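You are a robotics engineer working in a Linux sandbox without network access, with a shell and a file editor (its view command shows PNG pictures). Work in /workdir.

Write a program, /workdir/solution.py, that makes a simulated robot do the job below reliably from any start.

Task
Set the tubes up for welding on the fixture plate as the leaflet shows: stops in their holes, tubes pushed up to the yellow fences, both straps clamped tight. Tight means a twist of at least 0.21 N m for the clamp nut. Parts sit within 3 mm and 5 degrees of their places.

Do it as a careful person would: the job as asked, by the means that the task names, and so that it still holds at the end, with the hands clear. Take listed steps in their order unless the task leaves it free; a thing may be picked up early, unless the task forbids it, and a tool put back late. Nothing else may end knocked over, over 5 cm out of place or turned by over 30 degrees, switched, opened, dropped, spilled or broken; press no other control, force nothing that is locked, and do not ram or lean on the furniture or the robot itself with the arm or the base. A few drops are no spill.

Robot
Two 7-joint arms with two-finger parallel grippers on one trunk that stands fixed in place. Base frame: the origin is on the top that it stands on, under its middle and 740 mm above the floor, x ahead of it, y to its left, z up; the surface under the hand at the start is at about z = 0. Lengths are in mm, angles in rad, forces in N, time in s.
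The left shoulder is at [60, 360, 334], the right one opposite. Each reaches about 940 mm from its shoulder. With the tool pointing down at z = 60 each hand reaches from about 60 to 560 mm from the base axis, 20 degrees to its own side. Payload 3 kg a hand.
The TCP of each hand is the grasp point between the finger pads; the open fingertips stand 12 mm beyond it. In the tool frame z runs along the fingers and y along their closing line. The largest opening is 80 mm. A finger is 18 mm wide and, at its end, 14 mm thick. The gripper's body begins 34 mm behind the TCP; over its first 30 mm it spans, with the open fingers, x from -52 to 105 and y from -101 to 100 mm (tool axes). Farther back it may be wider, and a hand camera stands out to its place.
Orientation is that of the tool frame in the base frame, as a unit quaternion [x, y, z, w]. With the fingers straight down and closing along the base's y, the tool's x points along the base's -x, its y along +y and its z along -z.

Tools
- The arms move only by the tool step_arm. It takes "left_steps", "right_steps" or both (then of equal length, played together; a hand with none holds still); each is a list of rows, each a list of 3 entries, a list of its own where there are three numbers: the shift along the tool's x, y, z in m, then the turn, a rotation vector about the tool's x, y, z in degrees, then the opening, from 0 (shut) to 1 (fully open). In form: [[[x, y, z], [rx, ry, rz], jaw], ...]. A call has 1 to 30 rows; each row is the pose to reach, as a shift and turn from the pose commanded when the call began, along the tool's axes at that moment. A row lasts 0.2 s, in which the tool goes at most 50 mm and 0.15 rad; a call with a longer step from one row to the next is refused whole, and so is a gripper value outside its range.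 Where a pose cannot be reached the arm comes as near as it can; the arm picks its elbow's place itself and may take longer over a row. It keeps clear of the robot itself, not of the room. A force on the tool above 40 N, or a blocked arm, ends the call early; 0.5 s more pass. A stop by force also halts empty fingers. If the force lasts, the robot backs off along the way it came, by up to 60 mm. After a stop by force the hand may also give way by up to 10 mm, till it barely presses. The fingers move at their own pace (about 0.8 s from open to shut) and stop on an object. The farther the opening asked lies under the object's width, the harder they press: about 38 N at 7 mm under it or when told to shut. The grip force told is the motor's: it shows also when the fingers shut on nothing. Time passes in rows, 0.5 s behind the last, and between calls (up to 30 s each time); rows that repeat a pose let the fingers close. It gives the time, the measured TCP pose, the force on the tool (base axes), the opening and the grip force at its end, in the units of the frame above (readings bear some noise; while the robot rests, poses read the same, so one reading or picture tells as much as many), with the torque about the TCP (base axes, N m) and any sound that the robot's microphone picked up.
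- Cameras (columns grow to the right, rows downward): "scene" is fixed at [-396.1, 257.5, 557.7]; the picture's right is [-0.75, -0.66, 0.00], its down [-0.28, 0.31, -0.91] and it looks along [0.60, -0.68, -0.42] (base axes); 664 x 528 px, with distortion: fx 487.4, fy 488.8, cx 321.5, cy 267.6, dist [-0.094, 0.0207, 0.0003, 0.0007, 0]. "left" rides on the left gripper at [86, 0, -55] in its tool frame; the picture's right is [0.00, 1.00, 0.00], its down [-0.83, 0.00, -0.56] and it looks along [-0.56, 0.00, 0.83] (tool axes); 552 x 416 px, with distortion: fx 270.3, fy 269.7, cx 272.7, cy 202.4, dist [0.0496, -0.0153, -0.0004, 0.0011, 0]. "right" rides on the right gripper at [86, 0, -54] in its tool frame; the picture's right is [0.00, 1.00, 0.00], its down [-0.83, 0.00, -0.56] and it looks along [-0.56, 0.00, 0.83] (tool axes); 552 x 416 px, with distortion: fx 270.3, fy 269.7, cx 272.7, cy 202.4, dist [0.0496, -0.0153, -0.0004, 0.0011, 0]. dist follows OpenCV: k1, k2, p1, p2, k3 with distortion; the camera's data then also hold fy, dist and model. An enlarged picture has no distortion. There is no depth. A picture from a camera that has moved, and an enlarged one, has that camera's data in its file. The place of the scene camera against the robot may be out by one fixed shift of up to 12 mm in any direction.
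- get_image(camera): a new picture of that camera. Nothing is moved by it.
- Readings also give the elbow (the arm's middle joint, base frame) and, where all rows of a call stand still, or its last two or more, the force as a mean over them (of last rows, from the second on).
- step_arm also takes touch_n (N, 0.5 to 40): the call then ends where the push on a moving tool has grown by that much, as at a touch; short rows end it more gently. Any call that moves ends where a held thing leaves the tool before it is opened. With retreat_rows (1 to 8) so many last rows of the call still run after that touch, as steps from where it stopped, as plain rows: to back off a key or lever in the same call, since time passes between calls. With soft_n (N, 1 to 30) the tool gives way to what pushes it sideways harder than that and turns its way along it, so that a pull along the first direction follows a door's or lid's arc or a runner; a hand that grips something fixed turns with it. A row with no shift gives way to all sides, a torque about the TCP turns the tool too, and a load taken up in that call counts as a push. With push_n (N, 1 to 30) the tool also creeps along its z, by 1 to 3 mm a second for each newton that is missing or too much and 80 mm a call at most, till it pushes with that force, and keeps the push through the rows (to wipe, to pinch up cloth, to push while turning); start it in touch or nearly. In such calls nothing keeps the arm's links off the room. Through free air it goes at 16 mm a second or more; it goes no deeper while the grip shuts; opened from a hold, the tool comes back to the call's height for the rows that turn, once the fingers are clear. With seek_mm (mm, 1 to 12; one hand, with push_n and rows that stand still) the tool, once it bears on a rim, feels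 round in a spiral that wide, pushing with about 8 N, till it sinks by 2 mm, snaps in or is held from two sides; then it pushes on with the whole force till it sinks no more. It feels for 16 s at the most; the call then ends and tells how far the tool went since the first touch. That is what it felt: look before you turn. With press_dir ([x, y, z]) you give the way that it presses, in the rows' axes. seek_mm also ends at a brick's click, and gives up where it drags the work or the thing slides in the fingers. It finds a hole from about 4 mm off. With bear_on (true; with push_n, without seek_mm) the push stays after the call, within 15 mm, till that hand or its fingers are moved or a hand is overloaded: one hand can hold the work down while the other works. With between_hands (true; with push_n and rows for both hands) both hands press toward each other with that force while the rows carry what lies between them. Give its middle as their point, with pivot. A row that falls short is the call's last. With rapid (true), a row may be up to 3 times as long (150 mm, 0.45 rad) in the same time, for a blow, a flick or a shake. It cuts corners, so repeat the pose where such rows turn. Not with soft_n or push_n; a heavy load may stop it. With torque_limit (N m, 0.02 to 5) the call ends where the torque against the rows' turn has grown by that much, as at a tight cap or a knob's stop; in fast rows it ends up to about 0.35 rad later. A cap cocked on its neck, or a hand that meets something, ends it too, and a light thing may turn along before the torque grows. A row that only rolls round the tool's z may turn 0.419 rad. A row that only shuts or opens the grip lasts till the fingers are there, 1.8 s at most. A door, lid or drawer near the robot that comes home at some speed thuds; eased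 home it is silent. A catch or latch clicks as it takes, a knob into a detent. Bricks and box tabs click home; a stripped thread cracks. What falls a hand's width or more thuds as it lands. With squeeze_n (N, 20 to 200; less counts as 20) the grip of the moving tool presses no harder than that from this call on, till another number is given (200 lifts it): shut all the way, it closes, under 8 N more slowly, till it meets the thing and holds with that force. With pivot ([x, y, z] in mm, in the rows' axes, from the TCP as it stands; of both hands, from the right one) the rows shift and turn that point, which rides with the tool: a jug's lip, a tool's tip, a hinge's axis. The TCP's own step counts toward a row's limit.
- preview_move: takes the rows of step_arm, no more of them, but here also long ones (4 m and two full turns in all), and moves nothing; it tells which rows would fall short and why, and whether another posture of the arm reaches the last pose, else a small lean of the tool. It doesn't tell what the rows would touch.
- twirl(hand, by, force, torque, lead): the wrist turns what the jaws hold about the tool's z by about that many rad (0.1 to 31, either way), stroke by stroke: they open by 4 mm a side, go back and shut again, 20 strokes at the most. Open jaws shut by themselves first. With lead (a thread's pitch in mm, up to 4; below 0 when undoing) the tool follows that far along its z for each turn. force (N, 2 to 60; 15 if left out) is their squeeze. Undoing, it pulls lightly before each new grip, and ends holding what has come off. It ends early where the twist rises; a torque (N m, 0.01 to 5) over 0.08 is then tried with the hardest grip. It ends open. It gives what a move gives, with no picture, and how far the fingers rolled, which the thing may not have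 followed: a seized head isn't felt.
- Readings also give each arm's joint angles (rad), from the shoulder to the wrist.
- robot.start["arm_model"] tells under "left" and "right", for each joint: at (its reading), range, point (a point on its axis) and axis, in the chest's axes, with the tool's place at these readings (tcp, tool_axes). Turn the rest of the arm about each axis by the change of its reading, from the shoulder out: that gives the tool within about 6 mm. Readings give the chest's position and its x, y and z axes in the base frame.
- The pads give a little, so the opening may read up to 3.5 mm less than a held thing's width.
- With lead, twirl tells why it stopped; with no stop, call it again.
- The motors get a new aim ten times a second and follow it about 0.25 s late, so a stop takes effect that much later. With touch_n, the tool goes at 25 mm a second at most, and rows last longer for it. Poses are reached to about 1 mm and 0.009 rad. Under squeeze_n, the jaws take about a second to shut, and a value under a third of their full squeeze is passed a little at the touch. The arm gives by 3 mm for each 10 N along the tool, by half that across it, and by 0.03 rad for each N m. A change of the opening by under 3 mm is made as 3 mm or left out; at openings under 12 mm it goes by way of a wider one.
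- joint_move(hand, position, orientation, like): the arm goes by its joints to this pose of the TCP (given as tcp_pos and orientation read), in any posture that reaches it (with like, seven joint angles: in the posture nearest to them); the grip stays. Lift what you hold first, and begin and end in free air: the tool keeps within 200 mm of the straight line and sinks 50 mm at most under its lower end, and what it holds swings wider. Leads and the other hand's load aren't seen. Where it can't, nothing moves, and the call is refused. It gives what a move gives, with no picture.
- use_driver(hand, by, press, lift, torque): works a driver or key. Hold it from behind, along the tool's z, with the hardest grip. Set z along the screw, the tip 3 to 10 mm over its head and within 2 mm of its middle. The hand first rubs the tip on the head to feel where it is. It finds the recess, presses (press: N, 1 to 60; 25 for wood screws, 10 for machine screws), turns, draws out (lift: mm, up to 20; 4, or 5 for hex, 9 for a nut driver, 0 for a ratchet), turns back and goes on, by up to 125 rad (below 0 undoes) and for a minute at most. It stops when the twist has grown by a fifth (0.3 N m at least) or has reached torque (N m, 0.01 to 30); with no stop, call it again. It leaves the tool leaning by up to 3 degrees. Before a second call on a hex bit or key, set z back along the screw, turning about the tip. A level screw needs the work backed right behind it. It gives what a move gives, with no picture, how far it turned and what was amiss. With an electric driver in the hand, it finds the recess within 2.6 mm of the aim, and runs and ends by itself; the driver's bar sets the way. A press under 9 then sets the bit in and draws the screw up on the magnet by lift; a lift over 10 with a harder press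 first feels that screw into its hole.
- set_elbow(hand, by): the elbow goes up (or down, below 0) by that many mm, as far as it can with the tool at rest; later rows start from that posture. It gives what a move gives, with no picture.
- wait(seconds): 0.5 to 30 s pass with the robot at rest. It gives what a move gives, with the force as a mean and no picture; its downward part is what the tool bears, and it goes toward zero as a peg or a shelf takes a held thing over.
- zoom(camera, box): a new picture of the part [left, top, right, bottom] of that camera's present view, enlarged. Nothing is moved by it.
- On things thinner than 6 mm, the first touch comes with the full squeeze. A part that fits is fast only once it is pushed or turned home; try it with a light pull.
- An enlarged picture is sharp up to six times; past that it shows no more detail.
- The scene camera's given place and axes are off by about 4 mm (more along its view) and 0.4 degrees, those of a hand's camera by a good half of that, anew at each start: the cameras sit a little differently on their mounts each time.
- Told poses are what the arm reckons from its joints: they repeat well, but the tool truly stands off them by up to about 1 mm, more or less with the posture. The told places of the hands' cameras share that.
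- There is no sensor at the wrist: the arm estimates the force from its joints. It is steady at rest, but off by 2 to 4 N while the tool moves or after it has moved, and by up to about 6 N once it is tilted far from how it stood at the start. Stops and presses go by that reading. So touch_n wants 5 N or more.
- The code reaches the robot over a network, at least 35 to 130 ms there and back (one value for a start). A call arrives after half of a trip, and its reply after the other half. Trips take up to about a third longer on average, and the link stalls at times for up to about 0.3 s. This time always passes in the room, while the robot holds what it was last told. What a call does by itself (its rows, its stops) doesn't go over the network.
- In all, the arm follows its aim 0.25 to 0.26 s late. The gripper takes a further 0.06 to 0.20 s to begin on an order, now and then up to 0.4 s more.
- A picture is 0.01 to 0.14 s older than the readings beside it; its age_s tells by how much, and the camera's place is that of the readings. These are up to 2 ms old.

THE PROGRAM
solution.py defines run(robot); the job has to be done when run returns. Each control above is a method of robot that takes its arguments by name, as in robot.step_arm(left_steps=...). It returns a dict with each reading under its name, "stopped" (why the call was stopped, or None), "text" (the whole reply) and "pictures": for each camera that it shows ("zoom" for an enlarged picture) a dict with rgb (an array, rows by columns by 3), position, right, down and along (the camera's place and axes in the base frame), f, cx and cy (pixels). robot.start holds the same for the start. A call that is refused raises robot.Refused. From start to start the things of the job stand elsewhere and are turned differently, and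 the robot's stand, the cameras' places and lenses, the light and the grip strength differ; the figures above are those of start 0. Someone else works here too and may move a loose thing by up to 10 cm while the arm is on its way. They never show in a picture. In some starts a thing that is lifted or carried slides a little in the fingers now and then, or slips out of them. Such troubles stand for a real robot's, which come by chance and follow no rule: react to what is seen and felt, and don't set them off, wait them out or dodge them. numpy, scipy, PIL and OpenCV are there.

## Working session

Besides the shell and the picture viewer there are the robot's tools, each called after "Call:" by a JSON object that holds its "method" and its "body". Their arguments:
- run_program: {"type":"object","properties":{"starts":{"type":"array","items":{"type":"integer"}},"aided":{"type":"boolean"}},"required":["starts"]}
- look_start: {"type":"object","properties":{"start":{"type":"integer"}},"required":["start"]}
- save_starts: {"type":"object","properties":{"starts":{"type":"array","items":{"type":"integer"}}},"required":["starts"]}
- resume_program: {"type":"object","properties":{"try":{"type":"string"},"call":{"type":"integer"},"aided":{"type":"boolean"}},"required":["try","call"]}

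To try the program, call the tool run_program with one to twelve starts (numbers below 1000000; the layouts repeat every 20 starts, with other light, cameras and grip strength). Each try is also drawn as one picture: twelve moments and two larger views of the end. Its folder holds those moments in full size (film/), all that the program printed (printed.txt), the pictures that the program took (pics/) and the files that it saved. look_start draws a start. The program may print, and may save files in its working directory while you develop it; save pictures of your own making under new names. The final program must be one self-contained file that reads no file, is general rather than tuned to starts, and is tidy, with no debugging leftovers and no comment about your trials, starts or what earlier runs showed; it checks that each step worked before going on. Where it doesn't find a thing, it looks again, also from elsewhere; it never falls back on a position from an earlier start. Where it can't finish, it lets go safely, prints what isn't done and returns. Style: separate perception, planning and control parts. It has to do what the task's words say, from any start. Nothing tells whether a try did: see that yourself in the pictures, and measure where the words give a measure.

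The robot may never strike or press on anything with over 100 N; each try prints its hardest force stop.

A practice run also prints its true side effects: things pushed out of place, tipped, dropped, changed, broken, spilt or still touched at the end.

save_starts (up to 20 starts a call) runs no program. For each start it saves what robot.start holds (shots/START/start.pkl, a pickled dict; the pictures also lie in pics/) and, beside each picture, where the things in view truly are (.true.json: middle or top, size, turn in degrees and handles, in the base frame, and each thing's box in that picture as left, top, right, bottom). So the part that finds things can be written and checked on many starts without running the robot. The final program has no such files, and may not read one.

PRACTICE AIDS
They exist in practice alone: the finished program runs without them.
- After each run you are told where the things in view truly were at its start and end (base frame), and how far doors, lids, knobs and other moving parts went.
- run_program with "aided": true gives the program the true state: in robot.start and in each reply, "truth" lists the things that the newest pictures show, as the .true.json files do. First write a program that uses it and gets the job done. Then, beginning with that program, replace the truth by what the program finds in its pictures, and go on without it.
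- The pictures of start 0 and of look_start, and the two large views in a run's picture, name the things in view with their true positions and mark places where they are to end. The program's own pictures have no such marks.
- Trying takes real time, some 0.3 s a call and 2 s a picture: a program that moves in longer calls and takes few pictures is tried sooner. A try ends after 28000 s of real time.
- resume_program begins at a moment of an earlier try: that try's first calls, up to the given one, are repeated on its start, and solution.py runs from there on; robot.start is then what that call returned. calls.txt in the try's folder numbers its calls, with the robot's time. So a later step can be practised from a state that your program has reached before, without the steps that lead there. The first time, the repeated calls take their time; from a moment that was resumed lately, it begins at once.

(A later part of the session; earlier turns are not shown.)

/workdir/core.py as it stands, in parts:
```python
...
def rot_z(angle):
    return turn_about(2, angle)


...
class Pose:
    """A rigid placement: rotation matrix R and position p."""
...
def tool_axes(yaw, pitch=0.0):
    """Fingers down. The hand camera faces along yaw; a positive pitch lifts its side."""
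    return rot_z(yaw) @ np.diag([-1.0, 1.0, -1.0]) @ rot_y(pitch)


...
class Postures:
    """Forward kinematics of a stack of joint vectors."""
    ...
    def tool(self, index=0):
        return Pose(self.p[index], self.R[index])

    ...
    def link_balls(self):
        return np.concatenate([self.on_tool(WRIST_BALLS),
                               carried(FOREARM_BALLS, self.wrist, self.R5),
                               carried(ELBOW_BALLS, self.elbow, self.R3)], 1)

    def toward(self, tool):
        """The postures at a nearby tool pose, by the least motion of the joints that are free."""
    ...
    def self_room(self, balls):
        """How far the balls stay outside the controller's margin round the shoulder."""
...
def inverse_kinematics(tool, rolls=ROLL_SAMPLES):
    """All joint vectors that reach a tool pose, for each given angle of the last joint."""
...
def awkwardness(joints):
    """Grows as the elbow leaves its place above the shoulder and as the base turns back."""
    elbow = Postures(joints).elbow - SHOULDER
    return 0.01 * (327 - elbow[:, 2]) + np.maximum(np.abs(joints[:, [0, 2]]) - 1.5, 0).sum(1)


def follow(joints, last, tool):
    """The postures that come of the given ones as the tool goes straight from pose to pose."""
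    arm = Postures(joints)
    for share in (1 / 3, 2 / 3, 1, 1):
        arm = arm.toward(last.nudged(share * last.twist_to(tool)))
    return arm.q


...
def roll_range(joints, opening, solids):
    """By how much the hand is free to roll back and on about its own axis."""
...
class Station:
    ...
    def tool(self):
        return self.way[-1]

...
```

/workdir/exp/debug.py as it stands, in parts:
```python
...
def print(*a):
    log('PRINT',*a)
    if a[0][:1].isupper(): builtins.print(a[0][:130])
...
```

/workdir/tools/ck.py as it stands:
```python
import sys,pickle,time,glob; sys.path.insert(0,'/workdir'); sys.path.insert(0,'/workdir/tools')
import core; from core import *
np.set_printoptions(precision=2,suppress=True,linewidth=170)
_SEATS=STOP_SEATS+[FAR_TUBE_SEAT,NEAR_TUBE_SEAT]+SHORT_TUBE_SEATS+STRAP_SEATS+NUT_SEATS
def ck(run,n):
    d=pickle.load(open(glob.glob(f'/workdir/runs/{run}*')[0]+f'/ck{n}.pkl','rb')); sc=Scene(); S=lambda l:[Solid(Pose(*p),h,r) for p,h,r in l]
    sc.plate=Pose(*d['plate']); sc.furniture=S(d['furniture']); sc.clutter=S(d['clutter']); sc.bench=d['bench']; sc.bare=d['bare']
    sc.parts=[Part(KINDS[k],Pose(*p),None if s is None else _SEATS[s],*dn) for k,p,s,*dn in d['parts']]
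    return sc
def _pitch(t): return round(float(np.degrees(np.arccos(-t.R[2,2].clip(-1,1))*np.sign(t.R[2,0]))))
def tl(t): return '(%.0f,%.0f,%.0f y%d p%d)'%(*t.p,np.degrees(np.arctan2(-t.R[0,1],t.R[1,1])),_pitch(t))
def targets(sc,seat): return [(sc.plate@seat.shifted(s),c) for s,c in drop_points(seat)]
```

```bash
cd /workdir; export OMP_NUM_THREADS=1; cat > /tmp/b.py <<'EOF'
import sys; sys.path.insert(0,'/workdir/tools')
from ck import *
q=np.array([-1.28,0.21,1.41,2.66,2.68,-0.49,0.01]); t=Postures(q).tool(); t2=Pose((*t.p[:2],80),t.R)
q=follow(follow(q,t,t2),t2,t2)[0]; print(q,roll_range(q,48,[]))
for sgn in (1,-1):
    a=Postures(q)
    for k in range(34):
        for _ in range(2): a=a.toward(t2@Pose(R=rot_z(sgn*k*0.1)))
        if k%4==0: print(sgn*k,a.q,a.self_room(a.link_balls()[:,:-3]))
print('family')
for xy in ((315,-365),(315,-515),(315,-215),(265,-265),(265,-415)):
    t=Pose((*xy,76),tool_axes(0)); Q=inverse_kinematics(t,np.arange(-3.6,2.05,0.2)); a=Postures(Q); r=a.self_room(a.link_balls()[:,:-3]); ok=(r>0)&(Q[:,0]<0)&(awkwardness(Q)<3)
    print(xy,[( '%.1f:%.2f,%.2f,%.2f'%(x[6],x[3],x[4],x[5])) for x in sorted(Q[ok],key=lambda x:x[6])])
EOF
python3 /tmp/b.py
```

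```text
[-0.81  0.3   1.    2.7   2.38 -0.37  0.36] [np.float64(-1.2000000000000002), np.float64(1.6)]
0 [[-0.81  0.3   1.    2.7   2.38 -0.37  0.36]] [80.93]
4 [[-0.72  0.27  0.88  2.68  2.49 -0.35  0.64]] [82.65]
8 [[-0.62  0.25  0.77  2.66  2.59 -0.34  0.93]] [84.09]
12 [[-0.53  0.24  0.65  2.65  2.68 -0.33  1.22]] [85.27]
16 [[-0.43  0.23  0.53  2.64  2.77 -0.33  1.51]] [86.2]
20 [[-0.36  0.22  0.44  2.63  2.83 -0.32  1.83]] [86.76]
24 [[-0.52  0.23  0.53  2.62  2.91 -0.32  2.03]] [87.57]
28 [[-0.82  0.26  0.69  2.63  3.08 -0.3   2.03]] [86.94]
32 [[-1.46  0.42  1.11  2.7   3.08 -0.19  2.03]] [40.7]
0 [[-0.81  0.3   1.    2.7   2.38 -0.37  0.36]] [80.93]
-4 [[-0.9   0.33  1.1   2.72  2.27 -0.4   0.08]] [78.93]
-8 [[-0.98  0.38  1.2   2.75  2.16 -0.43 -0.19]] [74.56]
-12 [[-1.05  0.44  1.28  2.77  2.04 -0.48 -0.48]] [70.89]
-16 [[-1.1   0.5   1.33  2.79  1.96 -0.53 -0.81]] [68.78]
-20 [[-1.1   0.5   1.33  2.79  1.96 -0.53 -1.21]] [68.78]
-24 [[-1.1   0.5   1.33  2.79  1.96 -0.53 -1.61]] [68.78]
-28 [[-1.1   0.5   1.33  2.79  1.96 -0.53 -2.01]] [68.78]
-32 [[-1.1   0.5   1.33  2.79  1.96 -0.53 -2.41]] [68.78]
family
(315, -365) ['-3.6:2.64,-2.78,-0.31', '-2.8:2.63,2.85,-0.31', '-2.6:2.65,2.68,-0.32', '-2.4:2.68,2.51,-0.34', '-2.2:2.71,2.33,-0.37', '-2.0:2.75,2.15,-0.42', '-1.8:2.79,1.94,-0.53', '1.8:2.79,-1.98,-0.50', '2.0:2.74,-2.19,-0.40']
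(315, -515) ['-3.2:2.50,2.71,-0.39', '-3.0:2.53,2.53,-0.41', '-2.8:2.56,2.35,-0.44', '-2.6:2.60,2.15,-0.51', '-1.4:2.91,1.26,0.49', '-1.2:2.95,0.95,0.27', '-1.0:2.99,0.66,0.19', '-0.8:3.01,0.37,0.15', '-0.6:3.02,0.08,0.14', '-0.4:3.02,-0.22,0.14', '-0.2:3.00,-0.51,0.17', '1.4:2.63,-2.03,-0.57', '2.0:2.52,-2.62,-0.40']
(315, -215) ['-3.6:2.59,-2.27,-0.46', '-3.4:2.56,-2.46,-0.41', '-3.2:2.53,-2.64,-0.38', '-3.0:2.51,-2.82,-0.37', '-1.8:2.57,2.41,-0.42', '-1.6:2.60,2.22,-0.47', '-0.4:2.91,1.40,0.66', '-0.2:2.95,1.05,0.31', '0.0:2.99,0.76,0.20', '0.2:3.02,0.47,0.16', '0.8:3.03,-0.42,0.15']
(265, -265) ['-3.6:2.79,-2.43,-0.30', '-3.4:2.76,-2.60,-0.28', '-3.2:2.73,-2.76,-0.27', '-2.2:2.74,2.74,-0.27', '-2.0:2.76,2.58,-0.28', '-1.8:2.79,2.42,-0.30', '-1.6:2.83,2.25,-0.33', '-1.4:2.87,2.06,-0.38', '-1.2:2.91,1.85,-0.52']
(265, -415) ['-3.0:2.77,2.83,-0.25', '-2.8:2.79,2.68,-0.26', '-2.6:2.81,2.52,-0.27', '-2.4:2.85,2.36,-0.29', '-2.2:2.88,2.19,-0.32', '-2.0:2.93,2.00,-0.38', '-1.8:2.98,1.77,-0.56', '1.8:2.86,-2.29,-0.29', '2.0:2.82,-2.46,-0.27']
```

```bash
cd /workdir && grep -h "swing True" runs/03*/log.txt | cut -c1-140 | python3 -c "
import sys,re,numpy as np
L=[]
for l in sys.stdin:
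    a,b=[np.array(x.split(),float) for x in re.findall(r'\[([^\]]*)\]',l)[:2]]; L.append((np.abs(a-b).max(),l.strip()))
print(len(L))
for d,l in sorted(L)[::-1][:8]: print('%.2f'%d,l)
"; grep -c "swing False" runs/03*/log.txt | awk -F: '{s+=$2} END {print s}'; cat runs/03*/calls.txt | grep -c joint_move; grep -h "swing False" runs/03[5-8]*/log.txt | cut -c1-130 | shuf -n 8 --random-source=/bin/ls
```

```text
84
1.15 28   swing True [-1.36 -0.02  1.41  2.64  0.05  1.02  0.01] [-0.21 -0.01  0.27  2.65  0.03  1.02  0.03] None
0.89 738   swing True [-0.01  0.02  0.93  1.99  0.45  1.53  0.81] [0.88 0.01 0.04 2.   0.46 1.53 0.81] None
0.89 360   swing True [-0.02  0.02  0.94  1.99  0.45  1.53  0.81] [0.86 0.01 0.05 1.99 0.46 1.53 0.81] None
0.88 766   swing True [-0.13  0.02  1.05  2.    0.45  1.53  0.81] [0.75 0.01 0.17 2.   0.46 1.53 0.81] None
0.88 1404   swing True [-0.01  0.02  0.93  1.99  0.45  1.53  0.81] [0.87 0.01 0.05 1.99 0.46 1.53 0.81] None
0.85 832   swing True [-0.01  0.02  0.93  1.99  0.45  1.53  0.81] [0.83 0.01 0.08 2.   0.46 1.53 0.8 ] None
0.85 686   swing True [-0.02  0.02  0.94  1.99  0.45  1.53  0.81] [0.83 0.01 0.09 2.   0.46 1.53 0.8 ] None
0.76 421   swing True [-0.01  0.02  0.93  1.99  0.45  1.53  0.81] [0.74 0.01 0.17 1.99 0.46 1.53 0.81] None
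18
6332
 629   swing False [-0.96 -0.43 -0.84  2.85 -0.62  1.08 -0.33] [-1.45 -0.1  -1.23  2.79 -1.14  0.04 -0.57] stopped (right hand): t
 631   swing False [-0.96 -0.45 -0.83  2.86 -0.61  1.1  -0.29] [-1.46 -0.14 -1.19  2.8  -1.13  0.1  -0.5 ] stopped (right hand): t
 626   swing False [-1.08  0.04 -0.67  2.88  1.11  0.69 -2.79] [-1.45 -0.07 -1.25  2.78 -1.17  0.01 -0.66] stopped (right hand): t
 105   swing False [-0.81  0.17  0.52  2.42  2.36 -0.21 -0.06] [-1.13  0.25  0.39  2.54  2.42 -0.36 -0.98] stopped (right hand): t
 632   swing False [-0.96 -0.46 -0.8   2.87 -0.6   1.13 -0.25] [-1.46 -0.16 -1.16  2.81 -1.11  0.14 -0.44] stopped (right hand): t
 519   swing False [-1.09  0.18  1.32  2.73  2.68 -0.4  -2.49] [-0.12  0.2   1.1   2.78  2.57 -0.33 -2.63] stopped (right hand): t
```

```bash
cd /workdir && wc -l src/*.py && cat build.sh && ls exp tools
```

```text
    16 src/00_head.py
   136 src/10_geometry.py
   214 src/20_things.py
   161 src/25_arm_model.py
   343 src/30_views.py
   474 src/35_survey.py
   218 src/45_paths.py
   530 src/50_handling.py
    97 src/60_control.py
   188 src/62_hand.py
   179 src/70_lookout.py
   419 src/80_job.py
  2975 total
#!/bin/bash
# usage: build.sh [extra files appended]
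cd /workdir; cat src/*.py "$@" > solution.py; cat src/*.py > core.py; python3 -m py_compile solution.py
exp:
collect.py
common.py
debug.py
nut.py
nut2.py
nut3.py
probe.py
probe_jm.py
probe_shape.py
survey.py
touch.py
truth.py

tools:
cal.py
ck.py
crop.py
cv.py
dv.py
ed.py
feas.py
layouts.py
lg.sh
maps.py
mock.py
pb.py
rec.py
resume.py
rs.py
tp.py
```

```bash
cd /workdir && cat src/60_control.py src/62_hand.py
```

```text
# ======================================================================================
# Control
# ======================================================================================

ROW_TURN = 0.13
MAX_ROWS = 30
TOUCH, FIRM_TOUCH = 8.0, 13.0
SEATED = 2.0             # how far above the end of a way the hand may come to a stand
NUT_OPENING = 42.0
STROKE = 3.3             # that the hand rolls in one go
PECKS = np.vstack([(0, 0, 0), 0.9 * circle(5)[[0, 2, 4, 1, 3]]])


class Arm:
    """One arm: keeps its latest readings and turns wanted poses into calls."""

    def __init__(self, robot, side):
        self.robot, self.side = robot, side
        self.calibration = Calibration()
        self.read(robot.start)
        self.commanded = self.pose
        self.jaw = min(self.opening / FULL_OPENING, 1.0)

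    def read(self, reply):
        name = self.side + "_"
        self.reply = reply
        self.readings = np.array(reply[name + "joint angles"], float)
        self.joints = self.readings + self.calibration.offsets
        axes = Rotation.from_quat(reply[name + "orientation"]).as_matrix()
        self.pose = self.calibration.corrected(Pose(reply[name + "tcp_pos"], axes), self.readings)
        self.opening = float(reply[name + "gripper_width"])
        self.force = np.array(reply.get(name + "mean force", reply[name + "contact_force"]), float)
        self.torque = np.array(reply[name + "torque"], float)

    @property
    def is_blocked(self):
        return "blocked" in (self.reply.get("stopped") or "")

    def rows(self, targets, step):
        """Rows that lead from the commanded pose through the targets in straight lines."""
        rows, last = [], self.commanded
        for target in targets:
            twist = last.twist_to(target)
            count = int(max(np.linalg.norm(twist[:3]) / step,
                            np.linalg.norm(twist[3:]) / ROW_TURN)) + 1
            rows += [last.nudged(twist * (k + 1) / count) for k in range(count)]
            last = target
        return rows

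    def encode(self, poses):
        twists = [self.commanded.twist_to(pose) for pose in poses]
        return {self.side + "_steps": [[(t[:3] / 1000).tolist(), np.degrees(t[3:]).tolist(),
                                        self.jaw] for t in twists]}

    def play(self, poses, **options):
        """Runs the rows; False if they were stopped or fell short."""
        for begin in range(0, len(poses), MAX_ROWS):
            part = poses[begin:begin + MAX_ROWS]
            self.read(self.robot.step_arm(**self.encode(part), **options))
            if self.reply["stopped"] or "out of reach" in self.reply["text"]:
                self.commanded = self.pose
                return False
            self.commanded = self.pose if "push_n" in options else part[-1]
        return True

    def move(self, *targets, step=20.0, rest=0, **options):
        """Moves in straight lines, by at most step mm a row, and rests for some rows."""
        rows = self.rows(targets, step)
        return self.play(rows + rows[-1:] * rest, **options)

    def reaches(self, *targets):
        """Asks the controller whether it could move through the targets."""
        rows = self.rows(targets, 12.0)
        rows = [rows[int(k)] for k in np.linspace(0, len(rows) - 1, min(len(rows), MAX_ROWS))]
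        return "fall short" not in self.robot.preview_move(**self.encode(rows))["text"]

    def set_opening(self, opening, **options):
        self.jaw = float(np.clip(opening / FULL_OPENING, 0, 1))
        self.play([self.commanded] * 2, **options)

    def swing_to(self, joints, halvings=4):
        """Goes to a posture by its joints, in shorter legs if a long one is refused.

        False if it is refused even so, or stopped.
        """
        readings = joints - self.calibration.offsets
        told = Postures(readings).tool()
        try:
            self.read(self.robot.joint_move(
                hand=self.side, position=told.p.tolist(), like=readings.tolist(),
                orientation=Rotation.from_matrix(told.R).as_quat().tolist()))
        except self.robot.Refused:
            return halvings > 0 and all(self.swing_to(posture, halvings - 1)
                                        for posture in ((self.joints + joints) / 2, joints))
        self.commanded = self.pose if self.reply["stopped"] else Postures(joints).tool()
        return not self.reply["stopped"]


class Hand(Arm):
    """The working arm, which moves among things, grips them and carries a camera."""

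    def __init__(self, robot):
        super().__init__(robot, "right")
        self.wood = None
        self.held = None             # a part, with its pose in the tool's frame
        self.squeeze = 0.0           # of the latest grasp
        self.way_out = []            # poses that lead back into free air

    def view_of(self, picture):
        if self.wood is None:
            self.wood = wood_chroma(picture)
        return View(picture, self.pose, self.readings, self.opening, self.wood, self.calibration)

    def look(self):
        return self.view_of(self.robot.get_image(camera=self.side)["pictures"][self.side])

    @property
    def load(self):
        return self.held.balls if self.held else NO_LOAD

    def check_hold(self):
        if self.held and self.opening < self.held.kind.width - 6:
            kind, self.held = self.held.kind, None
            raise Trouble(f"the {kind.name} is not in the fingers")

    def travel(self, station, solids):
        """Goes through free air to the first pose of a station."""
        self.withdraw()
        if not self.held and abs(self.opening - station.opening) > 1.0:
            self.set_opening(station.opening)
        costs = station.costs + 0.5 * joint_distance(station.postures, self.joints)
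        for _ in range(3):
            goal = station.postures[costs.argmin()]
            path = PathFinder(solids, self.opening, self.load, self.joints, goal).find()
            if path and all(map(self.take_leg, path)):
                return
            costs = costs + 3.0 * (joint_distance(station.postures, goal) < 0.5)
        raise Misfit("there is no free path for the arm")

    def take_leg(self, joints):
        """False if the leg is refused. Where the arm meets something, it goes back."""
        before = self.joints
        arrived = self.swing_to(joints)
        self.check_hold()
        if not arrived and self.joints is not before and self.reply["stopped"]:
            reason = self.reply["stopped"]
            self.swing_to(before)
            raise Trouble(f"the arm met something on its way ({reason})")
        return arrived

    def sink(self, *targets, step, firm_below=np.inf):
        """Goes down through the targets till it touches; if that is low enough, it tries firmly."""
        if self.move(*targets, step=step, rest=1, touch_n=TOUCH):
            return True
        if self.is_blocked or self.pose.p[2] > targets[-1].p[2] + firm_below:
            return False
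        return self.move(*(pose for pose in targets[:-1] if pose.p[2] < self.pose.p[2] - 1),
                         targets[-1], step=min(step, 3), rest=1, touch_n=FIRM_TOUCH)

    def descend(self, way, pause=4.0, firm_below=np.inf):
        """Follows a way down, and tells by how much it ended above the last pose."""
        self.way_out = way[-2::-1]
        return self.close_in(way, pause, firm_below)

    def close_in(self, way, pause, firm_below):
        """Pauses shortly before the end of a way, and corrects for how far it is off there."""
        if self.sink(*way[:-1], way[-1].shifted(pause * UP), step=5):
            wanted = way[-1] @ self.pose.inverse() @ self.commanded
            self.sink(wanted.shifted(pause * UP), wanted, step=2.5, firm_below=firm_below)
        self.check_hold()
        return self.pose.p[2] - way[-1].p[2]

    def peck(self, way, depth):
        """Puts a pin into its hole; if it lands on the rim, it is lifted and tried a little aside."""
        above, inside = depth + 3.5, depth - 4
        gap = self.descend(way, above, inside)
        for aside in PECKS:
            if inside < gap < above and not self.is_blocked:
                gap = self.close_in([way[-1].shifted(aside)], above, inside)

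    def tuck_in(self, way, entry, *further):
        """Follows a way down whose last stretch leads through some poses in light contact."""
        if self.descend([*way[:-1], entry], 9) < SEATED:
            correction = self.commanded @ entry.inverse()
            if self.move(*(correction @ pose for pose in further), step=1.6, touch_n=FIRM_TOUCH):
                self.sink(correction @ way[-1], step=2.5, firm_below=12)

    def creep(self, goal, heading, lever):
        """Closes the last small gap to a pose, so that no point within the lever goes past it."""
        for _ in range(4):
            askew = abs(goal.R[2] @ goal.twist_to(self.pose)[3:])
            missing = (goal.p - self.pose.p) @ heading - lever * askew
            step = min(0.75 * missing, 1.0, (goal.p - self.commanded.p) @ heading + 0.3)
            if step > 0.18 and missing < 3.5:
                self.move(self.commanded.shifted(step * heading), rest=1)

    def withdraw(self):
        """Goes back into free air the way it came."""
        way, self.way_out = self.way_out, []
        if way:
            sideways = (self.commanded.p - way[0].p) * (1, 1, 0)
            above = Pose(way[0].p + sideways, self.commanded.R)
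            if not self.move(above, *way[1:], step=12):
                self.check_hold()
                self.move(above, *way[1:], step=6)
            self.check_hold()

    def grasp(self, kind, pose):
        self.set_opening(0.0)
        self.held, self.squeeze = Part(kind, pose), float(self.reply["right_finger_force"])
        self.check_hold()

    def release(self, opening):
        """Lets go, and tells where the part was."""
        pose, self.held = self.pose @ self.held.pose, None
        self.set_opening(opening)
        return pose

    def bear_down(self, force, *targets, **options):
        """Presses straight down with a force, standing still or moving through the targets."""
        rows = self.rows(targets, 4.0) if targets else [self.commanded] * 3
        for begin in range(0, len(rows), MAX_ROWS):
            down = (self.commanded.R.T @ -UP).tolist()
            level = (self.commanded.p[2] - rows[begin].p[2]) * UP
            if not self.play([row.shifted(level) for row in rows[begin:begin + MAX_ROWS]],
                             push_n=force, press_dir=down, **options):
                return False
        return True

    def feel_for_stud(self):
        if not self.is_blocked:
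            self.bear_down(12, seek_mm=4)

    def roll(self, centre, angle, pace, lead=0.0, **options):
        """Turns about the upright through a point, clockwise from above, by pace rad a row.

        It goes down by the lead for each full turn, and tells how far it has turned.
        """
        if abs(angle) < 0.05:
            return 0.0
        start = Pose(centre, tool_axes(self.commanded.yaw + np.pi))
        turns, before = np.linspace(0, angle, int(abs(angle) / pace) + 2)[1:], self.pose.yaw
        rows = [start @ Pose(turn * lead / (2 * np.pi) * UP, rot_z(turn)) for turn in turns]
        self.play(rows + rows[-1:], **options)
        return wrap(before - self.pose.yaw - angle / 2) + angle / 2

    def feel_nut(self, way):
        """Touches a nut's top with the shut fingers; tells how far it stands above its seat."""
        on_top = way[-1].shifted((FINGER_REACH + NUT.half[2] - NUT_GRIP.p[2]) * UP)
        self.set_opening(0.0)
        gap = self.descend([*way[:-1], on_top.shifted(-3 * UP)], THREAD_RUN + 10) - 3
        self.withdraw()
        return gap

    def turn_nut(self, seat, height, solids, pace, **options):
        """Rolls back, grips a nut at a height over its seat, turns it on and lets go.

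        Tells how far the hand has turned, and whether the twist has stopped it.
        """
        centre = seat + max(height, 0) * UP
        back, on = roll_range(self.joints, NUT_OPENING + 6, solids)
        if on - back < 0.7:
            raise Misfit("the hand has no room to roll")
        back = self.roll(centre, np.clip(on - STROKE, back, 0), 0.3)
        self.grasp(NUT, NUT_GRIP.inverse())
        turned = self.roll(centre, min(on - back, STROKE), pace, THREAD_LEAD * (height > 0.3), **options)
        has_stalled, is_blocked = "torque" in (self.reply["stopped"] or ""), self.is_blocked
        self.release(NUT_OPENING)
        if is_blocked or turned < 0.3 and not has_stalled:
            raise Misfit("the arm cannot follow the turn")
        return turned, has_stalled

    def draw_tight(self, seat, solids):
        """Brisk strokes, in which the pads rattle over the knurls; a weak grip needs more of them."""
        due = 30 * min(21 / self.squeeze, 1) ** 3
        while due > 0:
            due -= self.turn_nut(seat, 0, solids, 0.4)[0]


def rest_left_arm(robot):
    arm = Arm(robot, "left")
    raised = arm.pose.shifted((LEFT_HAND_REST[2] - arm.pose.p[2]) * UP)
    if not arm.move(raised, Pose(LEFT_HAND_REST, arm.pose.R), step=45):
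        raise Trouble("the left arm did not get out of the way")
```

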